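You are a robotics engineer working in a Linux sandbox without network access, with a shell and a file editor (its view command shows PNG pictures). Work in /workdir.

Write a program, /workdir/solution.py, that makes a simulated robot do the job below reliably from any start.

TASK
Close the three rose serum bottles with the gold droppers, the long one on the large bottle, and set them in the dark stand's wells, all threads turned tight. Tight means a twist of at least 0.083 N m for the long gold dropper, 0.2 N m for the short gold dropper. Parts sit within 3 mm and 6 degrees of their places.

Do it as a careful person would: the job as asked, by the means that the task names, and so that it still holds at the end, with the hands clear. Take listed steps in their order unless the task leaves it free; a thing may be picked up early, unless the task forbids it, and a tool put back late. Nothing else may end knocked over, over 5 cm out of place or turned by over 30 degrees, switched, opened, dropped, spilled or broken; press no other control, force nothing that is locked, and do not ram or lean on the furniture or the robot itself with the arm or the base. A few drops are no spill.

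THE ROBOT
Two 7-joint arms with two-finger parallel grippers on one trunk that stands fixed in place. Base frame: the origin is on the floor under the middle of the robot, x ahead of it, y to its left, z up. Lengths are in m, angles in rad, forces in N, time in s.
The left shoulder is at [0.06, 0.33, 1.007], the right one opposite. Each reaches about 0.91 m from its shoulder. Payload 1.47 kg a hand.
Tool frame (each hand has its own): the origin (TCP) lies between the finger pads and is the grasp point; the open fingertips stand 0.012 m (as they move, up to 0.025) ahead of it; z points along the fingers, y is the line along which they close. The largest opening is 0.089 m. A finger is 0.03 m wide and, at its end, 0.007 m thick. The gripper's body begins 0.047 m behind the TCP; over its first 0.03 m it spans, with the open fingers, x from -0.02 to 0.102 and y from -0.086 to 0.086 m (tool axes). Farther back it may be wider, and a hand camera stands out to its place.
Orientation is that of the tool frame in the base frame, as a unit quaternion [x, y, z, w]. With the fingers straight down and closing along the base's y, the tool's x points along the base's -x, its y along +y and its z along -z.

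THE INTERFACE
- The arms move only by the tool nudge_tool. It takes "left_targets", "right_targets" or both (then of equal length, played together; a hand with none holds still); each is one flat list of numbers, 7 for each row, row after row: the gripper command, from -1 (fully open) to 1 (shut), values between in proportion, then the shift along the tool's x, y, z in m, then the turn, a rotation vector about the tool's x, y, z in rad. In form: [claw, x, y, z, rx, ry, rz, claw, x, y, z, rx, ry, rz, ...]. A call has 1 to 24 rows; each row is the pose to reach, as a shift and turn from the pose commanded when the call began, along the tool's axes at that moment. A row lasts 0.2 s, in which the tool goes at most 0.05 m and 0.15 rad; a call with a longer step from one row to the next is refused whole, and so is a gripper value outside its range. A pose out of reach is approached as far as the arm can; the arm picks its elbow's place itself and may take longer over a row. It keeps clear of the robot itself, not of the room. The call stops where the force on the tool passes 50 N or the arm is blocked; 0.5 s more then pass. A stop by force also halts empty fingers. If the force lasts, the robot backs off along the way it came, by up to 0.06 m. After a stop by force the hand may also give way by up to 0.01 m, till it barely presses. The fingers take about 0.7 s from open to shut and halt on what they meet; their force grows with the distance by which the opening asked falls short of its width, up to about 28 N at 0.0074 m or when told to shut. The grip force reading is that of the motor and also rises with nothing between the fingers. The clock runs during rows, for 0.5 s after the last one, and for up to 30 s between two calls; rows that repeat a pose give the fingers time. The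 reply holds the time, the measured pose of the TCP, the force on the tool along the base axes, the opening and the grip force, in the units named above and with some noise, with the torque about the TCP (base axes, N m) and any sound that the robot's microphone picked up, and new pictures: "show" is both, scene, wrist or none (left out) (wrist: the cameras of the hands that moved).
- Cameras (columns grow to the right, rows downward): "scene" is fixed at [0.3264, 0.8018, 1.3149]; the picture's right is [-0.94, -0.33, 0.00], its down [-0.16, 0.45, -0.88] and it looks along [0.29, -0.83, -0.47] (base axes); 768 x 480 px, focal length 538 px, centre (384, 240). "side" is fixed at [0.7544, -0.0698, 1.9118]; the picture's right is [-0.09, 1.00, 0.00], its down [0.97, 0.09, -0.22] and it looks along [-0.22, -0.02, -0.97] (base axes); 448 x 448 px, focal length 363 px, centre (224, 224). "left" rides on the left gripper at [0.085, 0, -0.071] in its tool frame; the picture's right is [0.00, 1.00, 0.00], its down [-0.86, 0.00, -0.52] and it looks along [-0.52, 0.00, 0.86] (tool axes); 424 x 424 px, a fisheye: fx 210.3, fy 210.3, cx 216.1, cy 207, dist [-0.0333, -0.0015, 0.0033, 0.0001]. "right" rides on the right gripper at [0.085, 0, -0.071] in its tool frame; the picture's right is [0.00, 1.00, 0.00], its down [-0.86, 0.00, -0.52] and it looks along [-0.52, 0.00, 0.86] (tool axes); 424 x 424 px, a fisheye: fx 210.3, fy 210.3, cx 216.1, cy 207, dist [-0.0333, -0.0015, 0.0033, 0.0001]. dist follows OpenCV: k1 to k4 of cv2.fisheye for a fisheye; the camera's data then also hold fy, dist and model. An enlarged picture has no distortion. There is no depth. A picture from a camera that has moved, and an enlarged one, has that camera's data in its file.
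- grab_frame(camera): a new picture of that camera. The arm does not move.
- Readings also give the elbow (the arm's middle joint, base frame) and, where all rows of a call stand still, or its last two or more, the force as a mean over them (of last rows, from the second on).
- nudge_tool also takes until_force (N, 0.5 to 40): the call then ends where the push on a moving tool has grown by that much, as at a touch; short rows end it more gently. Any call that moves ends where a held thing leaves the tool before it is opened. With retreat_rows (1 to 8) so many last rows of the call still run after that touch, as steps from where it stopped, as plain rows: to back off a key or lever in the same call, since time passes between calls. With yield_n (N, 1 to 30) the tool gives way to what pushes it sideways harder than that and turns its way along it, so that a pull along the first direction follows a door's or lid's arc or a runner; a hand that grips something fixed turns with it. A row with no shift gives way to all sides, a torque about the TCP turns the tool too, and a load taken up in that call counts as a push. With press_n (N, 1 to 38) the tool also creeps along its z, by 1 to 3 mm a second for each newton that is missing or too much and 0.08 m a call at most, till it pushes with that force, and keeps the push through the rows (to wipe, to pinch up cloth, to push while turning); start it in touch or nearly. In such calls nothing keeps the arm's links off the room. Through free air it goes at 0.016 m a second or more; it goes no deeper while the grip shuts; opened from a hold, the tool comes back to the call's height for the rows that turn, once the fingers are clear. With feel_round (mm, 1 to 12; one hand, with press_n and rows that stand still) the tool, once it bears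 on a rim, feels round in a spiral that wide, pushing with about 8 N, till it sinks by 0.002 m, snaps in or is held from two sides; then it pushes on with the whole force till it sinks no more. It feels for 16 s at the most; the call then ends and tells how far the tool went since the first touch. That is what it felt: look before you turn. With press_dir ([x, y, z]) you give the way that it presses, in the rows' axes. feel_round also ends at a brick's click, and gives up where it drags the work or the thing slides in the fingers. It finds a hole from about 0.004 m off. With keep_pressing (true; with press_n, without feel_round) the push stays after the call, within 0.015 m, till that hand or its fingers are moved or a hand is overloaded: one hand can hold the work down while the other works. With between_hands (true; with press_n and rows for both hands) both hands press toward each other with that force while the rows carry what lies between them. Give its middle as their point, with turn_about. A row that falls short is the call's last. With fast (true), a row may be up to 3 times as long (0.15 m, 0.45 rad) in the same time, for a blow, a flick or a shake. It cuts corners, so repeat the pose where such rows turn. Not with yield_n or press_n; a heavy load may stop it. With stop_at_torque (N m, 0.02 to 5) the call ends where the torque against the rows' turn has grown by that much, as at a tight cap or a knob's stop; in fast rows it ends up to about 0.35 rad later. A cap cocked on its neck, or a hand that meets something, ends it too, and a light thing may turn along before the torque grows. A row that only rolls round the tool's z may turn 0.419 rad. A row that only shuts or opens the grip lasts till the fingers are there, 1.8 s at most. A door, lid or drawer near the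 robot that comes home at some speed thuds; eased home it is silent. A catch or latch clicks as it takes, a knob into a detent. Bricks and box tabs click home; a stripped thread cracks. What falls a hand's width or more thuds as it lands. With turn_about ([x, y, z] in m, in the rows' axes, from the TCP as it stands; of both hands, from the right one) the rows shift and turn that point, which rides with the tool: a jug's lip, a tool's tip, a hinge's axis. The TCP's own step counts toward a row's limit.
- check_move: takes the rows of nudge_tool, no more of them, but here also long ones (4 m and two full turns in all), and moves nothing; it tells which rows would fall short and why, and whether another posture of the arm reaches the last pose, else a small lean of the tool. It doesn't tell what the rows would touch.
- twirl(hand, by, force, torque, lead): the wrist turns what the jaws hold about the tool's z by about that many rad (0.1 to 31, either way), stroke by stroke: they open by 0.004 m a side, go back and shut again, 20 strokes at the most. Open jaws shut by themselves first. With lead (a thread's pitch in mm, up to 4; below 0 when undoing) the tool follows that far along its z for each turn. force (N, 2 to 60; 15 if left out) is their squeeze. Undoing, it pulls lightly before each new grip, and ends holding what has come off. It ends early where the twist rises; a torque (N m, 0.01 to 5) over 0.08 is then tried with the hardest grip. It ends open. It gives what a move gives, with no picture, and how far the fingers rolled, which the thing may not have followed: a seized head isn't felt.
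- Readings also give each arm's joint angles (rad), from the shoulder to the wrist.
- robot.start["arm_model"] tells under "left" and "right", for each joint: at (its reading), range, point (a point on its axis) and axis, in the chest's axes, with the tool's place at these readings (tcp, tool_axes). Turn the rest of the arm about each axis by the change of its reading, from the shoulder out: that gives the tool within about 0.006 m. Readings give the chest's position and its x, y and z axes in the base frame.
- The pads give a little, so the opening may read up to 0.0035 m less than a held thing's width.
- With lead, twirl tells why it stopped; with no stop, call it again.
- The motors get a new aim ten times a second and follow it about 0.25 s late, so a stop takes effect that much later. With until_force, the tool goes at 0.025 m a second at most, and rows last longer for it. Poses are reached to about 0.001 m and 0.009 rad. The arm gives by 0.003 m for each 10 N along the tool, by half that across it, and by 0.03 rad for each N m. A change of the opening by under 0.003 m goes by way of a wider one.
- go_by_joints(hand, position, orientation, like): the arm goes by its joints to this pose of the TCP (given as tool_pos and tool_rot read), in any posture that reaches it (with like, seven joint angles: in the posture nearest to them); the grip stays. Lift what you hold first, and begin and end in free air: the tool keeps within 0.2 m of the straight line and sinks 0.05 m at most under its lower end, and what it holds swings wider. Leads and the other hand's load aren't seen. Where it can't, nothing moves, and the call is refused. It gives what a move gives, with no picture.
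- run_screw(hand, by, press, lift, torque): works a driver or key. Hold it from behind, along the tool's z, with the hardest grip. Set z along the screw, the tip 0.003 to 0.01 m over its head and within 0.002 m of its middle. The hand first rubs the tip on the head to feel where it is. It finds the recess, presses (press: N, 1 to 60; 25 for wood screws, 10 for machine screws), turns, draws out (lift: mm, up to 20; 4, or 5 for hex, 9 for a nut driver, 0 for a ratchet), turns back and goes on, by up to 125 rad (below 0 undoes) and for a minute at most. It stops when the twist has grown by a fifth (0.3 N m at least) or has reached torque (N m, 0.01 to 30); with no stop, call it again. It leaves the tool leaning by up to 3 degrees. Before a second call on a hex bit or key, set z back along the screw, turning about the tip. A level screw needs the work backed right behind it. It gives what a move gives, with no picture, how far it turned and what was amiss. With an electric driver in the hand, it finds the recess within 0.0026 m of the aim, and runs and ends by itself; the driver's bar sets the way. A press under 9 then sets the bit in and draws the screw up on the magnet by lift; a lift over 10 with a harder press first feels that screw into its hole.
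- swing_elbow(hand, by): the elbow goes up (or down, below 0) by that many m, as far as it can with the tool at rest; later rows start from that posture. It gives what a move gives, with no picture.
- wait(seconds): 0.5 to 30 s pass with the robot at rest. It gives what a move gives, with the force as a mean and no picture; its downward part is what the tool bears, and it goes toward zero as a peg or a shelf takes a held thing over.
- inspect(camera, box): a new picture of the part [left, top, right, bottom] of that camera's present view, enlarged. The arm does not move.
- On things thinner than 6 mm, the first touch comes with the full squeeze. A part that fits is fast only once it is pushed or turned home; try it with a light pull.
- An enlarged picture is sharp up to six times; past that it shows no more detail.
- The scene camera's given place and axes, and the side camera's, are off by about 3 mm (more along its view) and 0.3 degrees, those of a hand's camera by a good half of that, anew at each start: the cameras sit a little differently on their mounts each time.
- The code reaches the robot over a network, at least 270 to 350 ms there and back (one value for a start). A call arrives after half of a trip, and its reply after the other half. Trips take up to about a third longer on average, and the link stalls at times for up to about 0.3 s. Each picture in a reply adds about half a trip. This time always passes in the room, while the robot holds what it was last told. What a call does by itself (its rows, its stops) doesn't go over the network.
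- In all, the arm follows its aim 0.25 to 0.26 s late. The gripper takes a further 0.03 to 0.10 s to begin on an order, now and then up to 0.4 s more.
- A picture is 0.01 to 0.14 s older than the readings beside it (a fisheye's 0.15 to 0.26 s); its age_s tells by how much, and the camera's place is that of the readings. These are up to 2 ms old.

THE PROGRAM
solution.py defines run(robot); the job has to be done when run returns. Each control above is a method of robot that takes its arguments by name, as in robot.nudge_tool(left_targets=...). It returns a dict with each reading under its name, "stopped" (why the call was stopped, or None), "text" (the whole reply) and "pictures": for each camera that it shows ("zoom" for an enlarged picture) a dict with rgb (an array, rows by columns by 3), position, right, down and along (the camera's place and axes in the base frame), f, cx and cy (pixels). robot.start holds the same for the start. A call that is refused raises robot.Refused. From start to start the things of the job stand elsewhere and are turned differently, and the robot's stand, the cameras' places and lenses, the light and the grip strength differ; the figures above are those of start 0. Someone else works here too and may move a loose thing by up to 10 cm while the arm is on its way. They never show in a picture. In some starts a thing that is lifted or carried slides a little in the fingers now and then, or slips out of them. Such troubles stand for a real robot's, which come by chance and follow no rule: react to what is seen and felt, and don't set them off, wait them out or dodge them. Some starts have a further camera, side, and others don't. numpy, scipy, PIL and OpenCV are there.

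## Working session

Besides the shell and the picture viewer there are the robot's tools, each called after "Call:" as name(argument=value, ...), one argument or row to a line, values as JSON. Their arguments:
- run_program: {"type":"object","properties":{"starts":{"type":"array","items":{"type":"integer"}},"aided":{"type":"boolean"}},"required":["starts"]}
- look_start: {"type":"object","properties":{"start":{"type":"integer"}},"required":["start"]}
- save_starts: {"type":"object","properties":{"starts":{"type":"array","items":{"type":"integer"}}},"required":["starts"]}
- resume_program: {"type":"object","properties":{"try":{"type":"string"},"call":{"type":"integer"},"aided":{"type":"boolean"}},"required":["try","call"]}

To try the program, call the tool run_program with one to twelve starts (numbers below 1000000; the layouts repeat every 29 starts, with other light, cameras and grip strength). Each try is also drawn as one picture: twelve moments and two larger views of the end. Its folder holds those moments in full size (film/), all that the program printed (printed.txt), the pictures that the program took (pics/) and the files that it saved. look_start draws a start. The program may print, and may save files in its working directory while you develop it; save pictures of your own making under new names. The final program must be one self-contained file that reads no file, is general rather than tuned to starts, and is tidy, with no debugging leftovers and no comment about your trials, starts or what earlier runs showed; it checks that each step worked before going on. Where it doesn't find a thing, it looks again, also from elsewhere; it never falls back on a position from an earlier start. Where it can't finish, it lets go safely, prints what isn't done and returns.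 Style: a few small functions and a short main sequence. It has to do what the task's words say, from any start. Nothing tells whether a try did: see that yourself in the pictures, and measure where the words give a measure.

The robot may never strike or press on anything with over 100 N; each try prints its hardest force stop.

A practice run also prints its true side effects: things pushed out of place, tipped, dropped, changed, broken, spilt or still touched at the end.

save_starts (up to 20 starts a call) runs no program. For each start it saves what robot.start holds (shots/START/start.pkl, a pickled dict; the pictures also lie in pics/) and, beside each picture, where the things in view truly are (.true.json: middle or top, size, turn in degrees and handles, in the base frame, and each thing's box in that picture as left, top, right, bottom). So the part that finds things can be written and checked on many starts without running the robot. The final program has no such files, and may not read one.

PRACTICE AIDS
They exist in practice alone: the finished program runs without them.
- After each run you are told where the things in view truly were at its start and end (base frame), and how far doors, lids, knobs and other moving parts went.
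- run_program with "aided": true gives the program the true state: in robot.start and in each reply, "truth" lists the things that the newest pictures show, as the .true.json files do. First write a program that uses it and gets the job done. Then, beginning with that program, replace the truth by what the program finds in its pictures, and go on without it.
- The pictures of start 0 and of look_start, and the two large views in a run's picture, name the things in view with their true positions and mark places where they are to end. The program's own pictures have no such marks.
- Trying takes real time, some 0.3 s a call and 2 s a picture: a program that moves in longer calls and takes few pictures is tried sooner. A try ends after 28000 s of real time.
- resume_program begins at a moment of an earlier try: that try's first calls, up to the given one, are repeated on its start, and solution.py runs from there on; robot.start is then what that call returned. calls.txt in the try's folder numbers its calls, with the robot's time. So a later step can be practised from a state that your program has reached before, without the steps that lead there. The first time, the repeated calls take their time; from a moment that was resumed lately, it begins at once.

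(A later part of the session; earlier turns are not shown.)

View /workdir/v/scene_0.png

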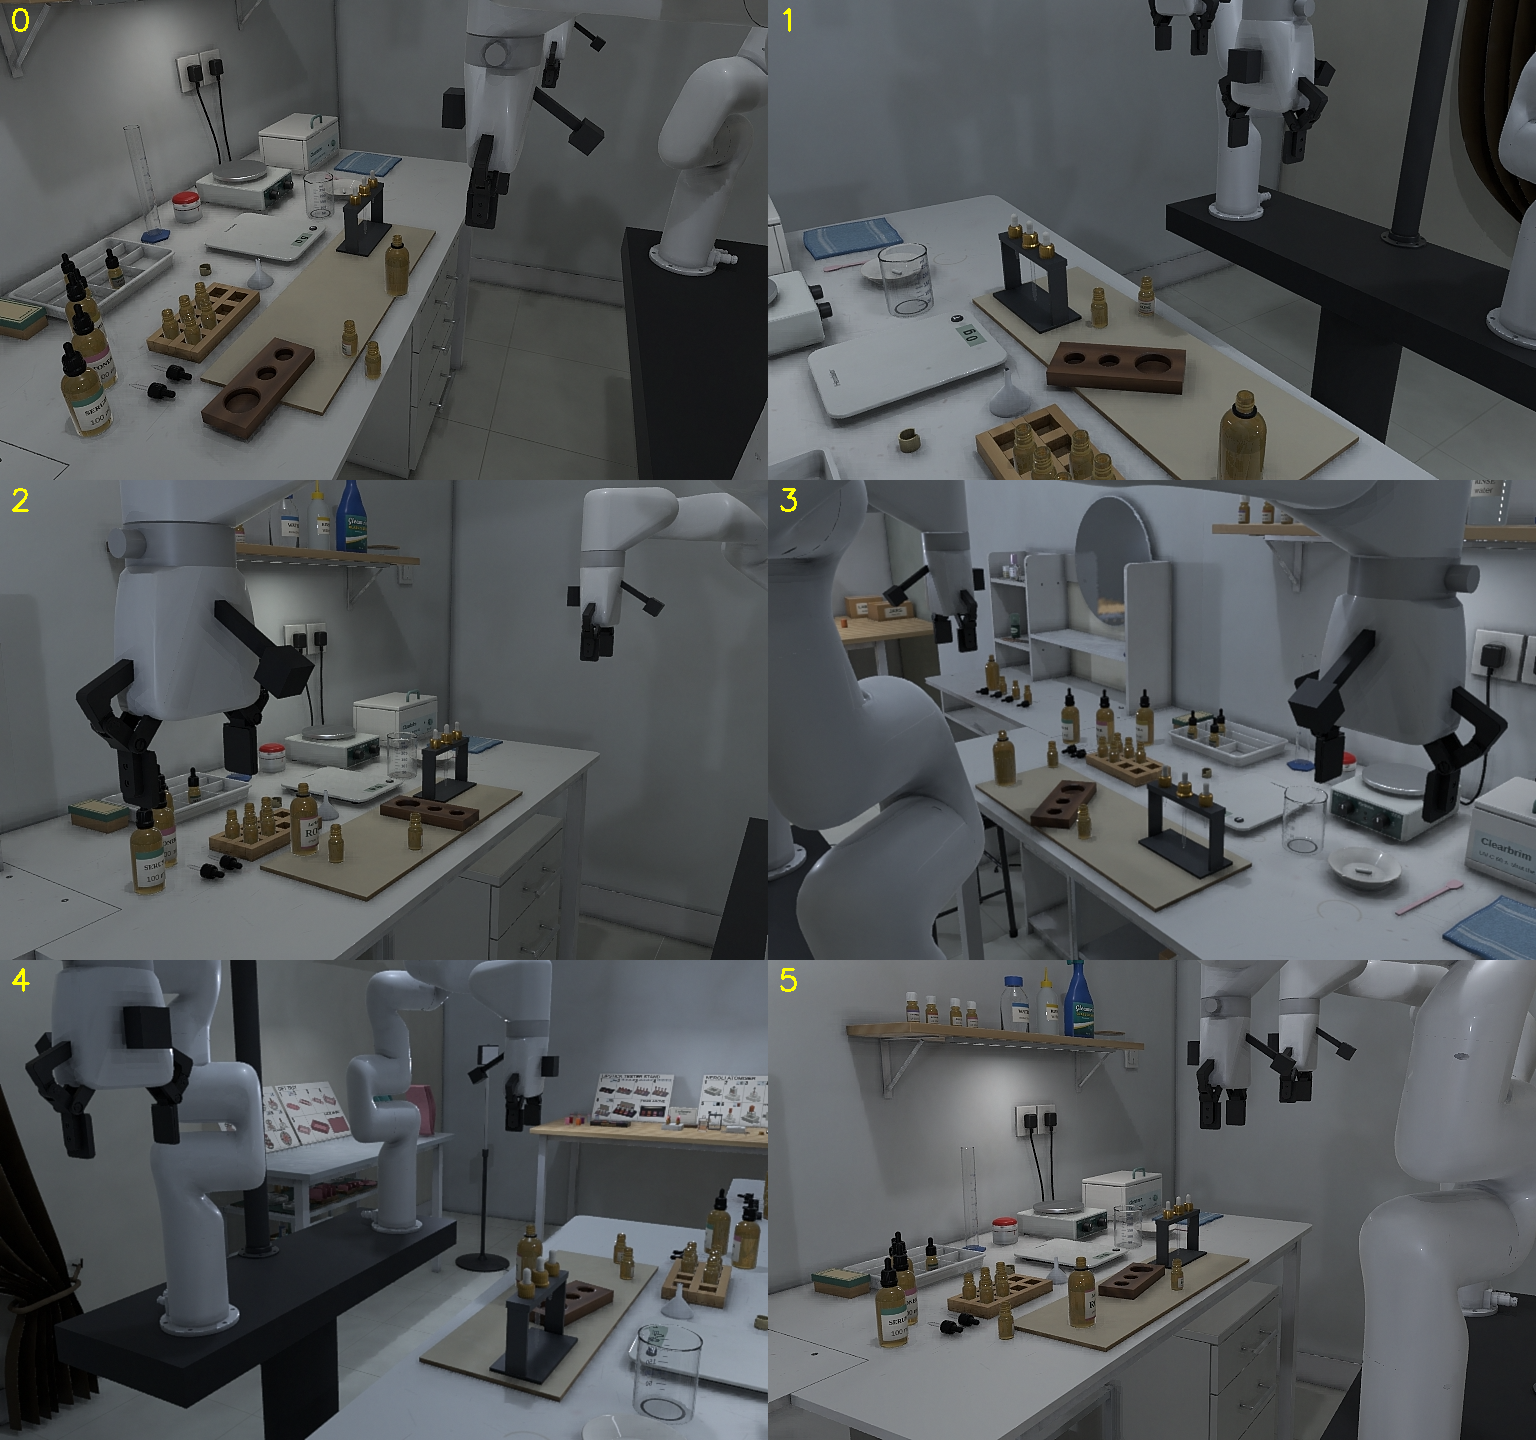

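```bash
cd /workdir; cat > show_truth.py <<'E'
import json,glob,pickle
for s in range(40):
    d=pickle.load(open(f'shots/{s}/start.pkl','rb'))
    seen={}
    for f in glob.glob(f'shots/{s}/pics/*.true.json'):
        for t in json.load(open(f))['things']:
            seen[(t['name'],tuple(t.get('centre',t.get('top',[]))))]=t
    print(s,len(d['pictures']),d['left_tool_pos'],d['right_tool_pos'])
    for k,t in sorted(seen.items()):
        if 'size' in t and t['name'][:5] in('dark ','large','small','long ','short','cream'): print('    ',t['name'][:10].ljust(10),t['centre'],t['size'] if s==0 else '',t['yaw'],t['tilt'] or '',t['foot_top_z'])
        else: print('    ',t)
E
python3 show_truth.py | head -330
```

```text
0 4 [0.4, 0.2327, 1.0661] [0.3855, -0.5634, 1.0517]
     dark woode [0.682, 0.311, 0.773] [0.17, 0.072, 0.02] -95.0  [0.763, 0.783]
     large rose [0.581, 0.007, 0.819] [0.044, 0.044, 0.112] -16.0  [0.763, 0.875]
     long gold  [0.71, -0.167, 0.831] [0.024, 0.024, 0.112] -91.0  [0.775, 0.887]
     short gold [0.709, -0.215, 0.857] [0.021, 0.021, 0.056] -91.0  [0.829, 0.885]
     short gold [0.711, -0.119, 0.857] [0.021, 0.021, 0.056] -91.0  [0.829, 0.885]
     small rose [0.546, 0.225, 0.784] [0.025, 0.025, 0.058] 81.0  [0.755, 0.813]
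     small rose [0.594, 0.199, 0.792] [0.025, 0.025, 0.058] 134.0  [0.763, 0.821]
1 4 [0.4479, 0.1165, 1.0416] [0.3379, -0.198, 1.1349]
     cream work [0.615, 0.059, 0.759]  -87.0  [0.755, 0.763]
     dark woode [0.653, 0.086, 0.773]  -42.0  [0.763, 0.783]
     {'name': 'dropper teat', 'centre': [0.659, -0.089, 0.896], 'handles': [[0.658, -0.086, 0.896]], 'moves': 'slides', 'axis': [0.06, -1.0, 0.0], 'now': -0.0, 'shut_open': [0.0, 0.002]}
     {'name': 'dropper teat', 'centre': [0.661, -0.137, 0.898], 'handles': [[0.661, -0.134, 0.898]], 'moves': 'slides', 'axis': [0.06, -1.0, 0.0], 'now': -0.0, 'shut_open': [0.0, 0.002], 'box': [83, 275, 92, 286]}
     {'name': 'dropper teat', 'centre': [0.664, -0.185, 0.896], 'handles': [[0.664, -0.182, 0.896]], 'moves': 'slides', 'axis': [0.06, -1.0, 0.0], 'now': -0.0, 'shut_open': [0.0, 0.002], 'box': [68, 272, 76, 283]}
     {'name': 'empty spare bottle', 'centre': [0.784, 0.221, 0.79], 'size': [0.025, 0.025, 0.058], 'yaw': -50.0, 'tilt': 0, 'foot_top_z': [0.761, 0.819], 'box': [251, 278, 263, 297]}
     {'name': 'empty spare bottle', 'centre': [0.784, 0.262, 0.79], 'size': [0.025, 0.025, 0.058], 'yaw': -90.0, 'tilt': 0, 'foot_top_z': [0.761, 0.819], 'box': [266, 277, 279, 296]}
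     large rose [0.664, 0.322, 0.819]  -57.0  [0.763, 0.875]
     long gold  [0.661, -0.139, 0.831]  -87.0  [0.775, 0.887]
     {'name': 'pipette holder', 'centre': [0.661, -0.139, 0.815], 'size': [0.152, 0.072, 0.104], 'yaw': -87.0, 'tilt': 0, 'foot_top_z': [0.763, 0.867], 'box': [61, 224, 143, 282]}
     short gold [0.659, -0.091, 0.857]  -87.0  [0.829, 0.885]
     short gold [0.664, -0.187, 0.857]  -87.0  [0.829, 0.885]
     small funn [0.79, 0.055, 0.78]  -90.0 180 [0.755, 0.806]
     small rose [0.531, -0.025, 0.792]  133.0  [0.763, 0.821]
     small rose [0.609, -0.035, 0.792]  13.0  [0.763, 0.821]
2 4 [0.4837, 0.6251, 1.0413] [0.4242, -0.2703, 1.0655]
     dark woode [0.662, -0.075, 0.773]  -179.0  [0.763, 0.783]
     {'name': 'dropper teat', 'centre': [0.709, -0.281, 0.896], 'handles': [[0.709, -0.278, 0.896]], 'moves': 'slides', 'axis': [-0.01, -1.0, 0.0], 'now': -0.0, 'shut_open': [0.0, 0.002]}
     {'name': 'dropper teat', 'centre': [0.71, -0.233, 0.898], 'handles': [[0.71, -0.23, 0.898]], 'moves': 'slides', 'axis': [-0.01, -1.0, 0.0], 'now': -0.0, 'shut_open': [0.0, 0.002]}
     {'name': 'dropper teat', 'centre': [0.71, -0.185, 0.896], 'handles': [[0.71, -0.182, 0.896]], 'moves': 'slides', 'axis': [-0.01, -1.0, 0.0], 'now': -0.0, 'shut_open': [0.0, 0.002]}
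     large rose [0.753, 0.175, 0.819]  -80.0  [0.763, 0.875]
     long gold  [0.71, -0.235, 0.831]  -90.0  [0.775, 0.887]
     {'name': 'pipette holder', 'centre': [0.71, -0.235, 0.815], 'size': [0.152, 0.072, 0.104], 'yaw': -90.0, 'tilt': 0, 'foot_top_z': [0.763, 0.867], 'box': [-13, 221, 12, 257]}
     short gold [0.709, -0.283, 0.857]  -90.0  [0.829, 0.885]
     short gold [0.71, -0.187, 0.857]  -90.0  [0.829, 0.885]
     small rose [0.608, 0.07, 0.792]  -29.0  [0.763, 0.821]
     small rose [0.686, 0.18, 0.792]  12.0  [0.763, 0.821]
3 4 [0.3896, 0.25, 1.0859] [0.3864, -0.5622, 1.083]
     cream work [0.553, 0.083, 0.759]  -91.0  [0.755, 0.763]
     dark woode [0.536, 0.157, 0.773]  -142.0  [0.763, 0.783]
     {'name': 'dropper teat', 'centre': [0.586, -0.072, 0.896], 'handles': [[0.586, -0.075, 0.896]], 'moves': 'slides', 'axis': [0.01, 1.0, 0.0], 'now': -0.0, 'shut_open': [0.0, 0.002]}
     {'name': 'dropper teat', 'centre': [0.586, -0.068, 0.896], 'handles': [[0.586, -0.065, 0.896]], 'moves': 'slides', 'axis': [-0.01, -1.0, 0.0], 'now': -0.0, 'shut_open': [0.0, 0.002], 'box': [68, 250, 76, 259]}
     large rose [0.508, 0.339, 0.819]  -180.0  [0.763, 0.875]
     long gold  [0.586, -0.118, 0.831]  -91.0  [0.775, 0.887]
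     short gold [0.585, -0.166, 0.857]  -91.0  [0.829, 0.885]
     short gold [0.586, -0.07, 0.857]  -91.0  [0.829, 0.885]
     small rose [0.495, 0.035, 0.792]  131.0  [0.763, 0.821]
     small rose [0.63, 0.354, 0.792]  160.0  [0.763, 0.821]
4 4 [0.4483, 0.1148, 1.0459] [0.315, -0.6388, 1.1003]
     cream work [0.567, -0.019, 0.759]  -93.0  [0.755, 0.763]
     dark woode [0.584, -0.036, 0.773]  73.0  [0.763, 0.783]
     {'name': 'dropper teat', 'centre': [0.593, -0.222, 0.898], 'handles': [[0.593, -0.225, 0.898]], 'moves': 'slides', 'axis': [0.04, 1.0, 0.0], 'now': -0.0, 'shut_open': [0.0, 0.002]}
     {'name': 'dropper teat', 'centre': [0.593, -0.218, 0.898], 'handles': [[0.593, -0.215, 0.898]], 'moves': 'slides', 'axis': [-0.04, -1.0, 0.0], 'now': -0.0, 'shut_open': [0.0, 0.002], 'box': [45, 243, 53, 254]}
     {'name': 'dropper teat', 'centre': [0.595, -0.174, 0.896], 'handles': [[0.595, -0.177, 0.896]], 'moves': 'slides', 'axis': [0.04, 1.0, 0.0], 'now': -0.0, 'shut_open': [0.0, 0.002]}
     {'name': 'dropper teat', 'centre': [0.595, -0.17, 0.896], 'handles': [[0.595, -0.167, 0.896]], 'moves': 'slides', 'axis': [-0.04, -1.0, 0.0], 'now': -0.0, 'shut_open': [0.0, 0.002], 'box': [61, 246, 70, 257]}
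     {'name': 'empty spare bottle', 'centre': [0.734, 0.221, 0.79], 'size': [0.025, 0.025, 0.058], 'yaw': -50.0, 'tilt': 0, 'foot_top_z': [0.761, 0.819], 'box': [255, 262, 268, 281]}
     {'name': 'empty spare bottle', 'centre': [0.734, 0.262, 0.79], 'size': [0.025, 0.025, 0.058], 'yaw': -90.0, 'tilt': 0, 'foot_top_z': [0.761, 0.819], 'box': [271, 261, 285, 281]}
     {'name': 'empty spare bottle', 'centre': [0.776, 0.179, 0.79], 'size': [0.025, 0.025, 0.058], 'yaw': 70.0, 'tilt': 0, 'foot_top_z': [0.761, 0.819], 'box': [237, 274, 248, 292]}
     large rose [0.497, 0.032, 0.819]  -94.0  [0.763, 0.875]
     long gold  [0.593, -0.22, 0.831]  -93.0  [0.775, 0.887]
     short gold [0.591, -0.268, 0.857]  -93.0  [0.829, 0.885]
     short gold [0.595, -0.172, 0.857]  -93.0  [0.829, 0.885]
     small funn [0.74, 0.055, 0.78]  -90.0 180 [0.755, 0.806]
     small rose [0.61, 0.248, 0.792]  65.0  [0.763, 0.821]
     small rose [0.639, 0.162, 0.792]  120.0  [0.763, 0.821]
5 4 [0.3889, 0.0468, 1.1007] [0.3746, -0.2718, 1.1298]
     cream work [0.602, -0.085, 0.759]  -91.0  [0.755, 0.763]
     dark woode [0.628, -0.08, 0.773]  98.0  [0.763, 0.783]
     {'name': 'dropper teat', 'centre': [0.634, -0.332, 0.896], 'handles': [[0.634, -0.329, 0.896]], 'moves': 'slides', 'axis': [-0.01, -1.0, 0.0], 'now': -0.0, 'shut_open': [0.0, 0.002], 'box': [61, 258, 68, 267]}
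     {'name': 'dropper teat', 'centre': [0.634, -0.284, 0.898], 'handles': [[0.634, -0.281, 0.898]], 'moves': 'slides', 'axis': [-0.01, -1.0, 0.0], 'now': -0.0, 'shut_open': [0.0, 0.002], 'box': [75, 262, 82, 271]}
     {'name': 'dropper teat', 'centre': [0.635, -0.236, 0.896], 'handles': [[0.635, -0.233, 0.896]], 'moves': 'slides', 'axis': [-0.01, -1.0, 0.0], 'now': -0.0, 'shut_open': [0.0, 0.002]}
     large rose [0.593, 0.143, 0.819]  -56.0  [0.763, 0.875]
     long gold  [0.634, -0.286, 0.831]  -91.0  [0.775, 0.887]
     {'name': 'pipette holder', 'centre': [0.634, -0.286, 0.815], 'size': [0.152, 0.072, 0.104], 'yaw': -91.0, 'tilt': 0, 'foot_top_z': [0.763, 0.867], 'box': [58, 221, 125, 267]}
     short gold [0.633, -0.334, 0.857]  -91.0  [0.829, 0.885]
     short gold [0.635, -0.238, 0.857]  -91.0  [0.829, 0.885]
     small rose [0.54, -0.096, 0.792]  -68.0  [0.763, 0.821]
     small rose [0.676, 0.235, 0.784]  -17.0  [0.755, 0.813]
6 4 [0.4028, 0.3138, 1.0812] [0.3978, -0.5452, 1.0979]
     cream work [0.607, 0.129, 0.759]  -88.0  [0.755, 0.763]
     dark woode [0.586, 0.179, 0.773]  117.0  [0.763, 0.783]
     large rose [0.669, 0.315, 0.819]  -101.0  [0.763, 0.875]
     long gold  [0.65, -0.07, 0.831]  -88.0  [0.775, 0.887]
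     short gold [0.648, -0.022, 0.857]  -88.0  [0.829, 0.885]
     short gold [0.651, -0.118, 0.857]  -88.0  [0.829, 0.885]
     small rose [0.562, 0.05, 0.792]  173.0  [0.763, 0.821]
     small rose [0.614, 0.395, 0.792]  -37.0  [0.763, 0.821]
7 4 [0.3797, 0.0952, 1.0812] [0.3413, -0.1923, 1.1196]
     cream work [0.604, 0.137, 0.759]  -89.0  [0.755, 0.763]
     dark woode [0.551, -0.076, 0.773]  90.0  [0.763, 0.783]
     {'name': 'dropper teat', 'centre': [0.641, -0.017, 0.896], 'handles': [[0.641, -0.02, 0.896]], 'moves': 'slides', 'axis': [-0.01, 1.0, 0.0], 'now': -0.0, 'shut_open': [0.0, 0.002]}
     {'name': 'dropper teat', 'centre': [0.642, -0.065, 0.898], 'handles': [[0.642, -0.068, 0.898]], 'moves': 'slides', 'axis': [-0.01, 1.0, 0.0], 'now': -0.0, 'shut_open': [0.0, 0.002]}
     {'name': 'dropper teat', 'centre': [0.643, -0.113, 0.896], 'handles': [[0.643, -0.116, 0.896]], 'moves': 'slides', 'axis': [-0.01, 1.0, 0.0], 'now': -0.0, 'shut_open': [0.0, 0.002]}
     large rose [0.696, 0.322, 0.819]  125.0  [0.763, 0.875]
     long gold  [0.642, -0.063, 0.831]  -89.0  [0.775, 0.887]
     {'name': 'pipette holder', 'centre': [0.642, -0.063, 0.815], 'size': [0.152, 0.072, 0.104], 'yaw': -89.0, 'tilt': 0, 'foot_top_z': [0.763, 0.867], 'box': [123, 232, 186, 282]}
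     short gold [0.641, -0.015, 0.857]  -89.0  [0.829, 0.885]
     short gold [0.643, -0.111, 0.857]  -89.0  [0.829, 0.885]
     small rose [0.512, 0.347, 0.792]  166.0  [0.763, 0.821]
     small rose [0.67, 0.105, 0.792]  161.0  [0.763, 0.821]
8 4 [0.3509, 0.6054, 1.0994] [0.3508, -0.174, 1.1269]
     dark woode [0.609, 0.169, 0.773]  111.0  [0.763, 0.783]
     {'name': 'dropper teat', 'centre': [0.692, -0.058, 0.896], 'handles': [[0.692, -0.061, 0.896]], 'moves': 'slides', 'axis': [0.0, 1.0, 0.0], 'now': -0.0, 'shut_open': [0.0, 0.002]}
     {'name': 'dropper teat', 'centre': [0.692, -0.054, 0.896], 'handles': [[0.692, -0.051, 0.896]], 'moves': 'slides', 'axis': [0.0, -1.0, 0.0], 'now': -0.0, 'shut_open': [0.0, 0.002], 'box': [22, 268, 28, 276]}
     {'name': 'dropper teat', 'centre': [0.693, -0.154, 0.896], 'handles': [[0.693, -0.157, 0.896]], 'moves': 'slides', 'axis': [0.0, 1.0, 0.0], 'now': -0.0, 'shut_open': [0.0, 0.002]}
     {'name': 'dropper teat', 'centre': [0.693, -0.15, 0.896], 'handles': [[0.693, -0.147, 0.896]], 'moves': 'slides', 'axis': [0.0, -1.0, 0.0], 'now': -0.0, 'shut_open': [0.0, 0.002], 'box': [10, 265, 15, 271]}
     {'name': 'dropper teat', 'centre': [0.693, -0.106, 0.898], 'handles': [[0.693, -0.109, 0.898]], 'moves': 'slides', 'axis': [0.0, 1.0, 0.0], 'now': -0.0, 'shut_open': [0.0, 0.002]}
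     {'name': 'dropper teat', 'centre': [0.693, -0.102, 0.898], 'handles': [[0.693, -0.099, 0.898]], 'moves': 'slides', 'axis': [0.0, -1.0, 0.0], 'now': -0.0, 'shut_open': [0.0, 0.002], 'box': [15, 266, 21, 274]}
     large rose [0.563, 0.323, 0.819]  100.0  [0.763, 0.875]
     long gold  [0.693, -0.104, 0.831]  -90.0  [0.775, 0.887]
     short gold [0.692, -0.056, 0.857]  -90.0  [0.829, 0.885]
     short gold [0.693, -0.152, 0.857]  -90.0  [0.829, 0.885]
     small rose [0.618, -0.063, 0.792]  79.0  [0.763, 0.821]
     small rose [0.785, 0.222, 0.776]  -83.0 67 [0.751, 0.802]
9 4 [0.3799, 0.5708, 1.1176] [0.348, -0.1796, 1.1191]
     dark woode [0.695, 0.055, 0.773]  -171.0  [0.763, 0.783]
     {'name': 'dropper teat', 'centre': [0.688, -0.223, 0.896], 'handles': [[0.688, -0.22, 0.896]], 'moves': 'slides', 'axis': [-0.05, -1.0, 0.0], 'now': -0.0, 'shut_open': [0.0, 0.002], 'box': [4, 253, 9, 259]}
     {'name': 'dropper teat', 'centre': [0.691, -0.175, 0.898], 'handles': [[0.691, -0.172, 0.898]], 'moves': 'slides', 'axis': [-0.05, -1.0, 0.0], 'now': -0.0, 'shut_open': [0.0, 0.002], 'box': [9, 255, 14, 262]}
     {'name': 'dropper teat', 'centre': [0.693, -0.127, 0.896], 'handles': [[0.694, -0.124, 0.896]], 'moves': 'slides', 'axis': [-0.05, -1.0, 0.0], 'now': -0.0, 'shut_open': [0.0, 0.002], 'box': [16, 257, 21, 264]}
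     large rose [0.754, 0.193, 0.819]  115.0  [0.763, 0.875]
     long gold  [0.691, -0.177, 0.831]  -93.0  [0.775, 0.887]
     short gold [0.688, -0.225, 0.857]  -93.0  [0.829, 0.885]
     short gold [0.693, -0.129, 0.857]  -93.0  [0.829, 0.885]
     small rose [0.587, -0.059, 0.792]  142.0  [0.763, 0.821]
     small rose [0.772, 0.249, 0.792]  -169.0  [0.763, 0.821]
10 4 [0.4184, 0.1978, 1.0798] [0.4019, -0.2293, 1.0327]
     cream work [0.657, 0.054, 0.759]  -88.0  [0.755, 0.763]
     dark woode [0.728, 0.084, 0.773]  -101.0  [0.763, 0.783]
     {'name': 'dropper teat', 'centre': [0.698, -0.099, 0.896], 'handles': [[0.698, -0.102, 0.896]], 'moves': 'slides', 'axis': [-0.04, 1.0, 0.0], 'now': -0.0, 'shut_open': [0.0, 0.002]}
     {'name': 'dropper teat', 'centre': [0.7, -0.147, 0.898], 'handles': [[0.7, -0.15, 0.898]], 'moves': 'slides', 'axis': [-0.04, 1.0, 0.0], 'now': -0.0, 'shut_open': [0.0, 0.002]}
     {'name': 'dropper teat', 'centre': [0.7, -0.143, 0.898], 'handles': [[0.699, -0.14, 0.898]], 'moves': 'slides', 'axis': [0.04, -1.0, 0.0], 'now': -0.0, 'shut_open': [0.0, 0.002], 'box': [75, 275, 82, 284]}
     {'name': 'dropper teat', 'centre': [0.701, -0.191, 0.896], 'handles': [[0.701, -0.188, 0.896]], 'moves': 'slides', 'axis': [0.04, -1.0, 0.0], 'now': -0.0, 'shut_open': [0.0, 0.002], 'box': [63, 272, 70, 282]}
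     {'name': 'dropper teat', 'centre': [0.702, -0.195, 0.896], 'handles': [[0.702, -0.198, 0.896]], 'moves': 'slides', 'axis': [-0.04, 1.0, 0.0], 'now': -0.0, 'shut_open': [0.0, 0.002]}
     large rose [0.581, 0.298, 0.819]  170.0  [0.763, 0.875]
     long gold  [0.7, -0.145, 0.831]  -88.0  [0.775, 0.887]
     {'name': 'pipette holder', 'centre': [0.7, -0.145, 0.815], 'size': [0.152, 0.072, 0.104], 'yaw': -88.0, 'tilt': 0, 'foot_top_z': [0.763, 0.867], 'box': [57, 233, 122, 282]}
     short gold [0.698, -0.097, 0.857]  -88.0  [0.829, 0.885]
     short gold [0.702, -0.193, 0.857]  -88.0  [0.829, 0.885]
     small rose [0.637, 0.072, 0.792]  -131.0  [0.763, 0.821]
     small rose [0.643, 0.144, 0.792]  -9.0  [0.763, 0.821]
11 4 [0.4578, 0.0675, 1.1425] [0.3752, -0.2709, 1.1362]
     cream work [0.525, -0.053, 0.759]  -90.0  [0.755, 0.763]
     dark woode [0.471, -0.128, 0.773]  90.0  [0.763, 0.783]
     {'name': 'dropper teat', 'centre': [0.56, -0.299, 0.896], 'handles': [[0.56, -0.296, 0.896]], 'moves': 'slides', 'axis': [0.0, -1.0, 0.0], 'now': -0.0, 'shut_open': [0.0, 0.002], 'box': [52, 201, 58, 208]}
     {'name': 'dropper teat', 'centre': [0.56, -0.251, 0.898], 'handles': [[0.56, -0.248, 0.898]], 'moves': 'slides', 'axis': [0.0, -1.0, 0.0], 'now': -0.0, 'shut_open': [0.0, 0.002], 'box': [65, 202, 72, 209]}
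< truncated lines 145-205 >
....64, -0.162, 0.896], 'handles': [[0.64, -0.165, 0.896]], 'moves': 'slides', 'axis': [0.02, 1.0, 0.0], 'now': -0.0, 'shut_open': [0.0, 0.002]}
     {'name': 'dropper teat', 'centre': [0.64, -0.158, 0.896], 'handles': [[0.64, -0.155, 0.896]], 'moves': 'slides', 'axis': [-0.02, -1.0, 0.0], 'now': -0.0, 'shut_open': [0.0, 0.002]}
     {'name': 'dropper teat', 'centre': [0.641, -0.114, 0.898], 'handles': [[0.641, -0.117, 0.898]], 'moves': 'slides', 'axis': [0.02, 1.0, 0.0], 'now': -0.0, 'shut_open': [0.0, 0.002]}
     {'name': 'dropper teat', 'centre': [0.641, -0.11, 0.898], 'handles': [[0.641, -0.107, 0.898]], 'moves': 'slides', 'axis': [-0.02, -1.0, 0.0], 'now': -0.0, 'shut_open': [0.0, 0.002]}
     {'name': 'dropper teat', 'centre': [0.642, -0.066, 0.896], 'handles': [[0.642, -0.069, 0.896]], 'moves': 'slides', 'axis': [0.02, 1.0, 0.0], 'now': -0.0, 'shut_open': [0.0, 0.002]}
     {'name': 'dropper teat', 'centre': [0.642, -0.062, 0.896], 'handles': [[0.642, -0.059, 0.896]], 'moves': 'slides', 'axis': [-0.02, -1.0, 0.0], 'now': -0.0, 'shut_open': [0.0, 0.002]}
     large rose [0.616, 0.267, 0.819]  85.0  [0.763, 0.875]
     long gold  [0.641, -0.112, 0.831]  -91.0  [0.775, 0.887]
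     {'name': 'pipette holder', 'centre': [0.641, -0.112, 0.815], 'size': [0.152, 0.072, 0.104], 'yaw': -91.0, 'tilt': 0, 'foot_top_z': [0.763, 0.867], 'box': [86, 233, 160, 284]}
     short gold [0.64, -0.16, 0.857]  -91.0  [0.829, 0.885]
     short gold [0.642, -0.064, 0.857]  -91.0  [0.829, 0.885]
     small rose [0.578, 0.342, 0.792]  120.0  [0.763, 0.821]
     small rose [0.59, 0.158, 0.792]  110.0  [0.763, 0.821]
17 4 [0.4129, 0.2092, 1.0645] [0.3724, -0.1204, 1.1157]
     cream work [0.568, 0.009, 0.759]  -92.0  [0.755, 0.763]
     dark woode [0.516, 0.193, 0.773]  -95.0  [0.763, 0.783]
     {'name': 'dropper teat', 'centre': [0.593, -0.242, 0.896], 'handles': [[0.593, -0.245, 0.896]], 'moves': 'slides', 'axis': [0.04, 1.0, 0.0], 'now': -0.0, 'shut_open': [0.0, 0.002]}
     {'name': 'dropper teat', 'centre': [0.593, -0.238, 0.896], 'handles': [[0.593, -0.235, 0.896]], 'moves': 'slides', 'axis': [-0.04, -1.0, 0.0], 'now': -0.0, 'shut_open': [0.0, 0.002], 'box': [27, 245, 34, 254]}
     {'name': 'dropper teat', 'centre': [0.595, -0.194, 0.898], 'handles': [[0.595, -0.197, 0.898]], 'moves': 'slides', 'axis': [0.04, 1.0, 0.0], 'now': -0.0, 'shut_open': [0.0, 0.002]}
     {'name': 'dropper teat', 'centre': [0.595, -0.19, 0.898], 'handles': [[0.595, -0.187, 0.898]], 'moves': 'slides', 'axis': [-0.04, -1.0, 0.0], 'now': -0.0, 'shut_open': [0.0, 0.002], 'box': [38, 247, 46, 257]}
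     {'name': 'dropper teat', 'centre': [0.597, -0.146, 0.896], 'handles': [[0.597, -0.15, 0.896]], 'moves': 'slides', 'axis': [0.04, 1.0, 0.0], 'now': -0.0, 'shut_open': [0.0, 0.002]}
     {'name': 'dropper teat', 'centre': [0.597, -0.143, 0.896], 'handles': [[0.597, -0.14, 0.896]], 'moves': 'slides', 'axis': [-0.04, -1.0, 0.0], 'now': -0.0, 'shut_open': [0.0, 0.002], 'box': [51, 250, 59, 260]}
     {'name': 'dropper teat', 'centre': [0.7, 0.276, 0.766], 'handles': [[0.699, 0.274, 0.768]], 'moves': 'slides', 'axis': [0.03, 0.9, -0.43], 'now': -0.0, 'shut_open': [0.0, 0.002]}
     large rose [0.519, -0.005, 0.819]  69.0  [0.763, 0.875]
     long gold  [0.595, -0.192, 0.831]  -92.0  [0.775, 0.887]
     {'name': 'pipette holder', 'centre': [0.595, -0.192, 0.815], 'size': [0.152, 0.072, 0.104], 'yaw': -92.0, 'tilt': 0, 'foot_top_z': [0.763, 0.867], 'box': [26, 208, 93, 257]}
     short gold [0.593, -0.24, 0.857]  -92.0  [0.829, 0.885]
     short gold [0.597, -0.145, 0.857]  -92.0  [0.829, 0.885]
     small rose [0.539, 0.064, 0.792]  178.0  [0.763, 0.821]
     small rose [0.624, 0.265, 0.792]  78.0  [0.763, 0.821]
18 4 [0.3534, 0.6025, 1.1412] [0.4142, -0.2064, 1.0616]
     dark woode [0.675, 0.12, 0.773]  3.0  [0.763, 0.783]
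     {'name': 'dropper teat', 'centre': [0.714, -0.066, 0.896], 'handles': [[0.714, -0.063, 0.896]], 'moves': 'slides', 'axis': [0.02, -1.0, 0.0], 'now': -0.0, 'shut_open': [0.0, 0.002]}
     {'name': 'dropper teat', 'centre': [0.715, -0.114, 0.898], 'handles': [[0.715, -0.111, 0.898]], 'moves': 'slides', 'axis': [0.02, -1.0, 0.0], 'now': -0.0, 'shut_open': [0.0, 0.002]}
     {'name': 'dropper teat', 'centre': [0.716, -0.162, 0.896], 'handles': [[0.716, -0.159, 0.896]], 'moves': 'slides', 'axis': [0.02, -1.0, 0.0], 'now': -0.0, 'shut_open': [0.0, 0.002], 'box': [17, 260, 22, 266]}
     large rose [0.666, 0.214, 0.819]  -68.0  [0.763, 0.875]
     long gold  [0.715, -0.116, 0.831]  -89.0  [0.775, 0.887]
     {'name': 'pipette holder', 'centre': [0.715, -0.116, 0.815], 'size': [0.152, 0.072, 0.104], 'yaw': -89.0, 'tilt': 0, 'foot_top_z': [0.763, 0.867], 'box': [15, 233, 58, 271]}
     short gold [0.714, -0.068, 0.857]  -89.0  [0.829, 0.885]
     short gold [0.716, -0.164, 0.857]  -89.0  [0.829, 0.885]
     small rose [0.615, 0.036, 0.792]  -142.0  [0.763, 0.821]
     small rose [0.732, 0.228, 0.792]  -165.0  [0.763, 0.821]
19 4 [0.4623, 0.0193, 1.1269] [0.37, -0.3569, 1.0843]
     cream work [0.613, 0.043, 0.759]  -89.0  [0.755, 0.763]
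     dark woode [0.645, -0.317, 0.765]  6.0  [0.755, 0.775]
     {'name': 'dropper teat', 'centre': [0.65, -0.111, 0.896], 'handles': [[0.65, -0.114, 0.896]], 'moves': 'slides', 'axis': [-0.01, 1.0, 0.0], 'now': -0.0, 'shut_open': [0.0, 0.002]}
     {'name': 'dropper teat', 'centre': [0.651, -0.159, 0.898], 'handles': [[0.651, -0.162, 0.898]], 'moves': 'slides', 'axis': [-0.01, 1.0, 0.0], 'now': -0.0, 'shut_open': [0.0, 0.002]}
     {'name': 'dropper teat', 'centre': [0.652, -0.207, 0.896], 'handles': [[0.652, -0.21, 0.896]], 'moves': 'slides', 'axis': [-0.01, 1.0, 0.0], 'now': -0.0, 'shut_open': [0.0, 0.002]}
     large rose [0.601, 0.329, 0.819]  141.0  [0.763, 0.875]
     long gold  [0.651, -0.157, 0.831]  -89.0  [0.775, 0.887]
     {'name': 'pipette holder', 'centre': [0.651, -0.157, 0.815], 'size': [0.152, 0.072, 0.104], 'yaw': -89.0, 'tilt': 0, 'foot_top_z': [0.763, 0.867], 'box': [104, 198, 178, 244]}
     short gold [0.65, -0.109, 0.857]  -89.0  [0.829, 0.885]
     short gold [0.652, -0.205, 0.857]  -89.0  [0.829, 0.885]
     small rose [0.516, 0.095, 0.792]  49.0  [0.763, 0.821]
     small rose [0.584, -0.024, 0.792]  123.0  [0.763, 0.821]
20 4 [0.3859, 0.2549, 1.068] [0.3866, -0.562, 1.07]
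     cream work [0.555, 0.096, 0.759]  -90.0  [0.755, 0.763]
     dark woode [0.601, 0.349, 0.773]  -49.0  [0.763, 0.783]
     {'name': 'dropper teat', 'centre': [0.59, -0.106, 0.898], 'handles': [[0.59, -0.109, 0.898]], 'moves': 'slides', 'axis': [0.0, 1.0, 0.0], 'now': -0.0, 'shut_open': [0.0, 0.002]}
     {'name': 'dropper teat', 'centre': [0.59, -0.102, 0.898], 'handles': [[0.59, -0.099, 0.898]], 'moves': 'slides', 'axis': [0.0, -1.0, 0.0], 'now': -0.0, 'shut_open': [0.0, 0.002], 'box': [53, 256, 61, 266]}
     {'name': 'dropper teat', 'centre': [0.59, -0.058, 0.896], 'handles': [[0.59, -0.061, 0.896]], 'moves': 'slides', 'axis': [0.0, 1.0, 0.0], 'now': -0.0, 'shut_open': [0.0, 0.002]}
     {'name': 'dropper teat', 'centre': [0.59, -0.054, 0.896], 'handles': [[0.59, -0.051, 0.896]], 'moves': 'slides', 'axis': [0.0, -1.0, 0.0], 'now': -0.0, 'shut_open': [0.0, 0.002], 'box': [68, 258, 76, 268]}
     {'name': 'empty spare bottle', 'centre': [0.734, 0.271, 0.79], 'size': [0.025, 0.025, 0.058], 'yaw': -50.0, 'tilt': 0, 'foot_top_z': [0.761, 0.819], 'box': [216, 273, 226, 290]}
     large rose [0.477, 0.068, 0.819]  -124.0  [0.763, 0.875]
     long gold  [0.59, -0.104, 0.831]  -90.0  [0.775, 0.887]
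     short gold [0.59, -0.152, 0.857]  -90.0  [0.829, 0.885]
     short gold [0.59, -0.056, 0.857]  -90.0  [0.829, 0.885]
     small rose [0.522, -0.052, 0.792]  40.0  [0.763, 0.821]
     small rose [0.532, 0.175, 0.792]  7.0  [0.763, 0.821]
21 4 [0.4118, 0.5219, 1.1425] [0.3629, -0.2871, 1.095]
     dark woode [0.592, -0.22, 0.773]  -83.0  [0.763, 0.783]
     {'name': 'dropper teat', 'centre': [0.71, -0.311, 0.896], 'handles': [[0.71, -0.314, 0.896]], 'moves': 'slides', 'axis': [0.0, 1.0, 0.0], 'now': -0.0, 'shut_open': [0.0, 0.002]}
     {'name': 'dropper teat', 'centre': [0.71, -0.308, 0.896], 'handles': [[0.71, -0.304, 0.896]], 'moves': 'slides', 'axis': [0.0, -1.0, 0.0], 'now': -0.0, 'shut_open': [0.0, 0.002], 'box': [2, 245, 6, 252]}
     {'name': 'dropper teat', 'centre': [0.71, -0.263, 0.898], 'handles': [[0.71, -0.266, 0.898]], 'moves': 'slides', 'axis': [0.0, 1.0, 0.0], 'now': -0.0, 'shut_open': [0.0, 0.002]}
     {'name': 'dropper teat', 'centre': [0.71, -0.26, 0.898], 'handles': [[0.71, -0.256, 0.898]], 'moves': 'slides', 'axis': [0.0, -1.0, 0.0], 'now': -0.0, 'shut_open': [0.0, 0.002], 'box': [6, 248, 11, 254]}
     {'name': 'dropper teat', 'centre': [0.71, -0.215, 0.896], 'handles': [[0.71, -0.218, 0.896]], 'moves': 'slides', 'axis': [0.0, 1.0, 0.0], 'now': -0.0, 'shut_open': [0.0, 0.002]}
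     {'name': 'dropper teat', 'centre': [0.71, -0.212, 0.896], 'handles': [[0.71, -0.208, 0.896]], 'moves': 'slides', 'axis': [0.0, -1.0, 0.0], 'now': -0.0, 'shut_open': [0.0, 0.002], 'box': [12, 248, 17, 255]}
     large rose [0.738, 0.064, 0.819]  51.0  [0.763, 0.875]
     long gold  [0.71, -0.261, 0.831]  -90.0  [0.775, 0.887]
     short gold [0.71, -0.309, 0.857]  -90.0  [0.829, 0.885]
     short gold [0.71, -0.213, 0.857]  -90.0  [0.829, 0.885]
     small rose [0.575, -0.028, 0.792]  33.0  [0.763, 0.821]
     small rose [0.578, 0.198, 0.792]  20.0  [0.763, 0.821]
22 4 [0.4553, 0.0842, 1.0397] [0.4144, -0.2712, 1.0896]
     cream work [0.629, 0.039, 0.759]  -89.0  [0.755, 0.763]
     dark woode [0.679, 0.035, 0.773]  -89.0  [0.763, 0.783]
     {'name': 'dropper teat', 'centre': [0.667, -0.114, 0.896], 'handles': [[0.667, -0.117, 0.896]], 'moves': 'slides', 'axis': [-0.02, 1.0, 0.0], 'now': -0.0, 'shut_open': [0.0, 0.002]}
     {'name': 'dropper teat', 'centre': [0.667, -0.11, 0.896], 'handles': [[0.667, -0.107, 0.896]], 'moves': 'slides', 'axis': [0.02, -1.0, 0.0], 'now': -0.0, 'shut_open': [0.0, 0.002]}
     {'name': 'dropper teat', 'centre': [0.668, -0.162, 0.898], 'handles': [[0.668, -0.165, 0.898]], 'moves': 'slides', 'axis': [-0.02, 1.0, 0.0], 'now': -0.0, 'shut_open': [0.0, 0.002]}
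     {'name': 'dropper teat', 'centre': [0.668, -0.158, 0.898], 'handles': [[0.668, -0.155, 0.898]], 'moves': 'slides', 'axis': [0.02, -1.0, 0.0], 'now': -0.0, 'shut_open': [0.0, 0.002], 'box': [87, 274, 96, 285]}
     {'name': 'dropper teat', 'centre': [0.669, -0.21, 0.896], 'handles': [[0.669, -0.213, 0.896]], 'moves': 'slides', 'axis': [-0.02, 1.0, 0.0], 'now': -0.0, 'shut_open': [0.0, 0.002]}
     {'name': 'dropper teat', 'centre': [0.669, -0.206, 0.896], 'handles': [[0.669, -0.203, 0.896]], 'moves': 'slides', 'axis': [0.02, -1.0, 0.0], 'now': -0.0, 'shut_open': [0.0, 0.002], 'box': [71, 270, 79, 281]}
     {'name': 'empty spare bottle', 'centre': [0.784, 0.171, 0.79], 'size': [0.025, 0.025, 0.058], 'yaw': -50.0, 'tilt': 0, 'foot_top_z': [0.761, 0.819], 'box': [245, 276, 257, 294]}
     large rose [0.71, 0.206, 0.819]  -47.0  [0.763, 0.875]
     long gold  [0.668, -0.16, 0.831]  -89.0  [0.775, 0.887]
     {'name': 'pipette holder', 'centre': [0.668, -0.16, 0.815], 'size': [0.152, 0.072, 0.104], 'yaw': -89.0, 'tilt': 0, 'foot_top_z': [0.763, 0.867], 'box': [64, 223, 146, 280]}
     short gold [0.667, -0.112, 0.857]  -89.0  [0.829, 0.885]
     short gold [0.669, -0.208, 0.857]  -89.0  [0.829, 0.885]
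     small rose [0.563, -0.153, 0.792]  -32.0  [0.763, 0.821]
     small rose [0.613, 0.058, 0.792]  16.0  [0.763, 0.821]
23 4 [0.4385, 0.2471, 1.0388] [0.4249, -0.1833, 1.0473]
     cream work [0.57, 0.072, 0.759]  -89.0  [0.755, 0.763]
     dark woode [0.571, 0.121, 0.773]  144.0  [0.763, 0.783]
     {'name': 'dropper teat', 'centre': [0.606, -0.081, 0.896], 'handles': [[0.606, -0.084, 0.896]], 'moves': 'slides', 'axis': [-0.01, 1.0, 0.0], 'now': -0.0, 'shut_open': [0.0, 0.002]}
     {'name': 'dropper teat', 'centre': [0.606, -0.077, 0.896], 'handles': [[0.606, -0.074, 0.896]], 'moves': 'slides', 'axis': [0.01, -1.0, 0.0], 'now': -0.0, 'shut_open': [0.0, 0.002], 'box': [50, 253, 58, 264]}
     {'name': 'dropper teat', 'centre': [0.607, -0.173, 0.896], 'handles': [[0.607, -0.17, 0.896]], 'moves': 'slides', 'axis': [0.01, -1.0, 0.0], 'now': -0.0, 'shut_open': [0.0, 0.002], 'box': [24, 248, 32, 258]}
     {'name': 'dropper teat', 'centre': [0.607, -0.125, 0.898], 'handles': [[0.607, -0.122, 0.898]], 'moves': 'slides', 'axis': [0.01, -1.0, 0.0], 'now': -0.0, 'shut_open': [0.0, 0.002], 'box': [36, 251, 43, 262]}
     {'name': 'dropper teat', 'centre': [0.7, 0.376, 0.766], 'handles': [[0.699, 0.374, 0.768]], 'moves': 'slides', 'axis': [0.03, 0.9, -0.43], 'now': -0.0, 'shut_open': [0.0, 0.002]}
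     {'name': 'empty spare bottle', 'centre': [0.734, 0.271, 0.79], 'size': [0.025, 0.025, 0.058], 'yaw': -50.0, 'tilt': 0, 'foot_top_z': [0.761, 0.819], 'box': [220, 268, 232, 288]}
     {'name': 'empty spare bottle', 'centre': [0.735, 0.312, 0.79], 'size': [0.025, 0.025, 0.058], 'yaw': -90.0, 'tilt': 0, 'foot_top_z': [0.761, 0.819], 'box': [236, 268, 248, 288]}
     large rose [0.546, 0.327, 0.819]  33.0  [0.763, 0.875]
     long gold  [0.607, -0.127, 0.831]  -89.0  [0.775, 0.887]
     {'name': 'pipette holder', 'centre': [0.607, -0.127, 0.815], 'size': [0.152, 0.072, 0.104], 'yaw': -89.0, 'tilt': 0, 'foot_top_z': [0.763, 0.867], 'box': [24, 209, 95, 262]}
     short gold [0.606, -0.079, 0.857]  -89.0  [0.829, 0.885]
     short gold [0.607, -0.175, 0.857]  -89.0  [0.829, 0.885]
     small rose [0.641, 0.342, 0.792]  -15.0  [0.763, 0.821]
     small rose [0.694, 0.283, 0.779]  127.0 59 [0.749, 0.808]
24 4 [0.3767, 0.1064, 1.1378] [0.4055, -0.2234, 1.0533]
     cream work [0.663, -0.021, 0.759]  -88.0  [0.755, 0.763]
     dark woode [0.705, 0.042, 0.773]  48.0  [0.763, 0.783]
     {'name': 'dropper teat', 'centre': [0.704, -0.169, 0.896], 'handles': [[0.704, -0.166, 0.896]], 'moves': 'slides', 'axis': [0.04, -1.0, 0.0], 'now': -0.0, 'shut_open': [0.0, 0.002]}
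     {'name': 'dropper teat', 'centre': [0.706, -0.217, 0.898], 'handles': [[0.706, -0.214, 0.898]], 'moves': 'slides', 'axis': [0.04, -1.0, 0.0], 'now': -0.0, 'shut_open': [0.0, 0.002]}
     {'name': 'dropper teat', 'centre': [0.708, -0.265, 0.896], 'handles': [[0.708, -0.262, 0.896]], 'moves': 'slides', 'axis': [0.04, -1.0, 0.0], 'now': -0.0, 'shut_open': [0.0, 0.002]}
     large rose [0.634, 0.214, 0.819]  57.0  [0.763, 0.875]
     long gold  [0.706, -0.219, 0.831]  -88.0  [0.775, 0.887]
     {'name': 'pipette holder', 'centre': [0.706, -0.219, 0.815], 'size': [0.152, 0.072, 0.104], 'yaw': -88.0, 'tilt': 0, 'foot_top_z': [0.763, 0.867], 'box': [76, 234, 138, 278]}Traceback (most recent call last):
  File "/workdir/show_truth.py", line 10, in <module>
    if 'size' in t and t['name'][:5] in('dark ','large','small','long ','short','cream'): print('    ',t['name'][:10].ljust(10),t['centre'],t['size'] if s==0 else '',t['yaw'],t['tilt'] or '',t['foot_top_z'])
                                                                                          ~~~~~^^^^^^^^^^^^^^^^^^^^^^^^^^^^^^^^^^^^^^^^^^^^^^^^^^^^^^^^^^^^^^^^^^^^^^^^^^^^^^^^^^^^^^^^^^^^^^^^^^^^^^^^^^^^^^^^
BrokenPipeError: [Errno 32] Broken pipe
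```

```bash
cd /workdir; cat > show_truth.py <<'E'
import json,glob,pickle,sys
for s in range(int(sys.argv[1]),int(sys.argv[2])):
    d=pickle.load(open(f'shots/{s}/start.pkl','rb'))
    seen={}
    for f in glob.glob(f'shots/{s}/pics/*.true.json'):
        for t in json.load(open(f))['things']:
            seen[(t['name'],tuple(t.get('centre',t.get('top',[]))))]=t
    o=f"{s} c{len(d['pictures'])}"
    for k,t in sorted(seen.items()):
        n=t['name']
        if n[:5] in('dark ','large','long ','cream') or n.startswith('small rose'):
            c=t['centre']
            o+=f" {n[:2]}({c[0]*1000:.0f},{c[1]*1000:.0f}"+(f",{t['yaw']:.0f}°" if n[:2] in('da','lo') else '')+(f" z{t['foot_top_z'][0]}" if t['foot_top_z'][0]!=0.763 and n[:2] not in ('lo','cr') else '')+(f" TILT{t['tilt']}" if t['tilt'] else '')+")"
    print(o)
E
python3 show_truth.py 0 40
```

```text
0 c4 da(682,311,-95°) la(581,7) lo(710,-167,-91°) sm(546,225 z0.755) sm(594,199)
1 c4 cr(615,59) da(653,86,-42°) la(664,322) lo(661,-139,-87°) sm(531,-25) sm(609,-35)
2 c4 da(662,-75,-179°) la(753,175) lo(710,-235,-90°) sm(608,70) sm(686,180)
3 c4 cr(553,83) da(536,157,-142°) la(508,339) lo(586,-118,-91°) sm(495,35) sm(630,354)
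4 c4 cr(567,-19) da(584,-36,73°) la(497,32) lo(593,-220,-93°) sm(610,248) sm(639,162)
5 c4 cr(602,-85) da(628,-80,98°) la(593,143) lo(634,-286,-91°) sm(540,-96) sm(676,235 z0.755)
6 c4 cr(607,129) da(586,179,117°) la(669,315) lo(650,-70,-88°) sm(562,50) sm(614,395)
7 c4 cr(604,137) da(551,-76,90°) la(696,322) lo(642,-63,-89°) sm(512,347) sm(670,105)
8 c4 da(609,169,111°) la(563,323) lo(693,-104,-90°) sm(618,-63) sm(785,222 z0.751 TILT67)
9 c4 da(695,55,-171°) la(754,193) lo(691,-177,-93°) sm(587,-59) sm(772,249)
10 c4 cr(657,54) da(728,84,-101°) la(581,298) lo(700,-145,-88°) sm(637,72) sm(643,144)
11 c4 cr(525,-53) da(471,-128,90°) la(476,15) lo(560,-253,-90°) sm(488,79) sm(546,137)
12 c4 da(692,134,-96°) la(598,150) lo(700,-116,-92°) sm(591,-79) sm(709,335)
13 c4 cr(568,106) da(542,97,94°) la(487,359) lo(592,-96,-93°) sm(576,283) sm(668,252)
14 c4 cr(660,-34) da(592,152,-101°) la(682,147) lo(692,-235,-91°) sm(672,234) sm(720,86)
15 c4 da(668,-28,-5°) la(679,64) lo(700,-250,-90°) sm(622,207) sm(781,178 z0.755)
16 c4 cr(609,89) da(638,56,151°) la(616,267) lo(641,-112,-91°) sm(578,342) sm(590,158)
17 c4 cr(568,9) da(516,193,-95°) la(519,-5) lo(595,-192,-92°) sm(539,64) sm(624,265)
18 c4 da(675,120,3°) la(666,214) lo(715,-116,-89°) sm(615,36) sm(732,228)
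19 c4 cr(613,43) da(645,-317,6° z0.755) la(601,329) lo(651,-157,-89°) sm(516,95) sm(584,-24)
20 c4 cr(555,96) da(601,349,-49°) la(477,68) lo(590,-104,-90°) sm(522,-52) sm(532,175)
21 c4 da(592,-220,-83°) la(738,64) lo(710,-261,-90°) sm(575,-28) sm(578,198)
22 c4 cr(629,39) da(679,35,-89°) la(710,206) lo(668,-160,-89°) sm(563,-153) sm(613,58)
23 c4 cr(570,72) da(571,121,144°) la(546,327) lo(607,-127,-89°) sm(641,342) sm(694,283 z0.749 TILT59)
24 c4 cr(663,-21) da(705,42,48°) la(634,214) lo(706,-219,-88°) sm(556,229) sm(627,-147)
25 c4 da(613,67,163°) la(648,279) lo(645,-113,-93°) sm(542,341) sm(544,203)
26 c4 cr(619,-54) da(669,-57,-88°) la(682,97) lo(661,-253,-88°) sm(570,-103) sm(573,-12)
27 c4 da(657,263,105°) la(590,406) lo(649,6,-89°) sm(517,194) sm(575,157)
28 c4 cr(535,190) da(585,185,-90°) la(511,240) lo(571,-10,-90°) sm(450,285) sm(567,355)
29 c4 da(682,311,-95°) la(581,7) lo(710,-168,-91°) sm(546,225 z0.755) sm(594,198)
30 c4 cr(615,59) da(653,86,-42°) la(664,322) lo(661,-139,-87°) sm(531,-25) sm(609,-35)
31 c4 da(662,-75,-179°) la(753,175) lo(710,-235,-90°) sm(608,70) sm(686,180)
32 c4 cr(553,83) da(536,157,-142°) la(508,339) lo(586,-117,-91°) sm(495,35) sm(630,354)
33 c4 cr(567,-19) da(584,-36,73°) la(497,32) lo(593,-220,-93°) sm(610,248) sm(639,162)
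34 c4 cr(602,-85) da(628,-80,98°) la(593,143) lo(634,-286,-91°) sm(540,-96) sm(676,235 z0.755)
35 c4 cr(607,129) da(586,179,117°) la(670,315) lo(650,-70,-88°) sm(562,50) sm(614,395)
36 c4 cr(604,137) da(551,-76,90°) la(696,322) lo(642,-63,-89°) sm(512,347) sm(670,105)
37 c4 cr(657,96) da(609,169,111°) la(563,323) lo(693,-104,-90°) sm(618,-63) sm(785,222 z0.751 TILT67)
38 c4 da(695,55,-171°) la(754,193) lo(691,-177,-93°) sm(587,-60) sm(772,249)
39 c4 da(728,85,-101°) la(581,298) lo(700,-145,-88°) sm(637,72) sm(643,144)
```

```bash
cd /workdir; cat > mont2.py <<'E'
import pickle,cv2,numpy as np
ims=[]
for s in range(0,30):
    d=pickle.load(open(f'shots/{s}/start.pkl','rb'))
    if 'side' not in d['pictures']: continue
    im=d['pictures']['side']['rgb'][:,:,::-1].copy()
    im=im[130:400,30:430].copy()
    cv2.putText(im,str(s),(10,30),0,1,(0,255,255),2)
    ims.append(im)
while len(ims)%4: ims.append(ims[0]*0)
cv2.imwrite(f'v/side.png',np.vstack([np.hstack(ims[i:i+4]) for i in range(0,len(ims),4)]))
E
python3 mont2.py
```

```text
(no output)
```

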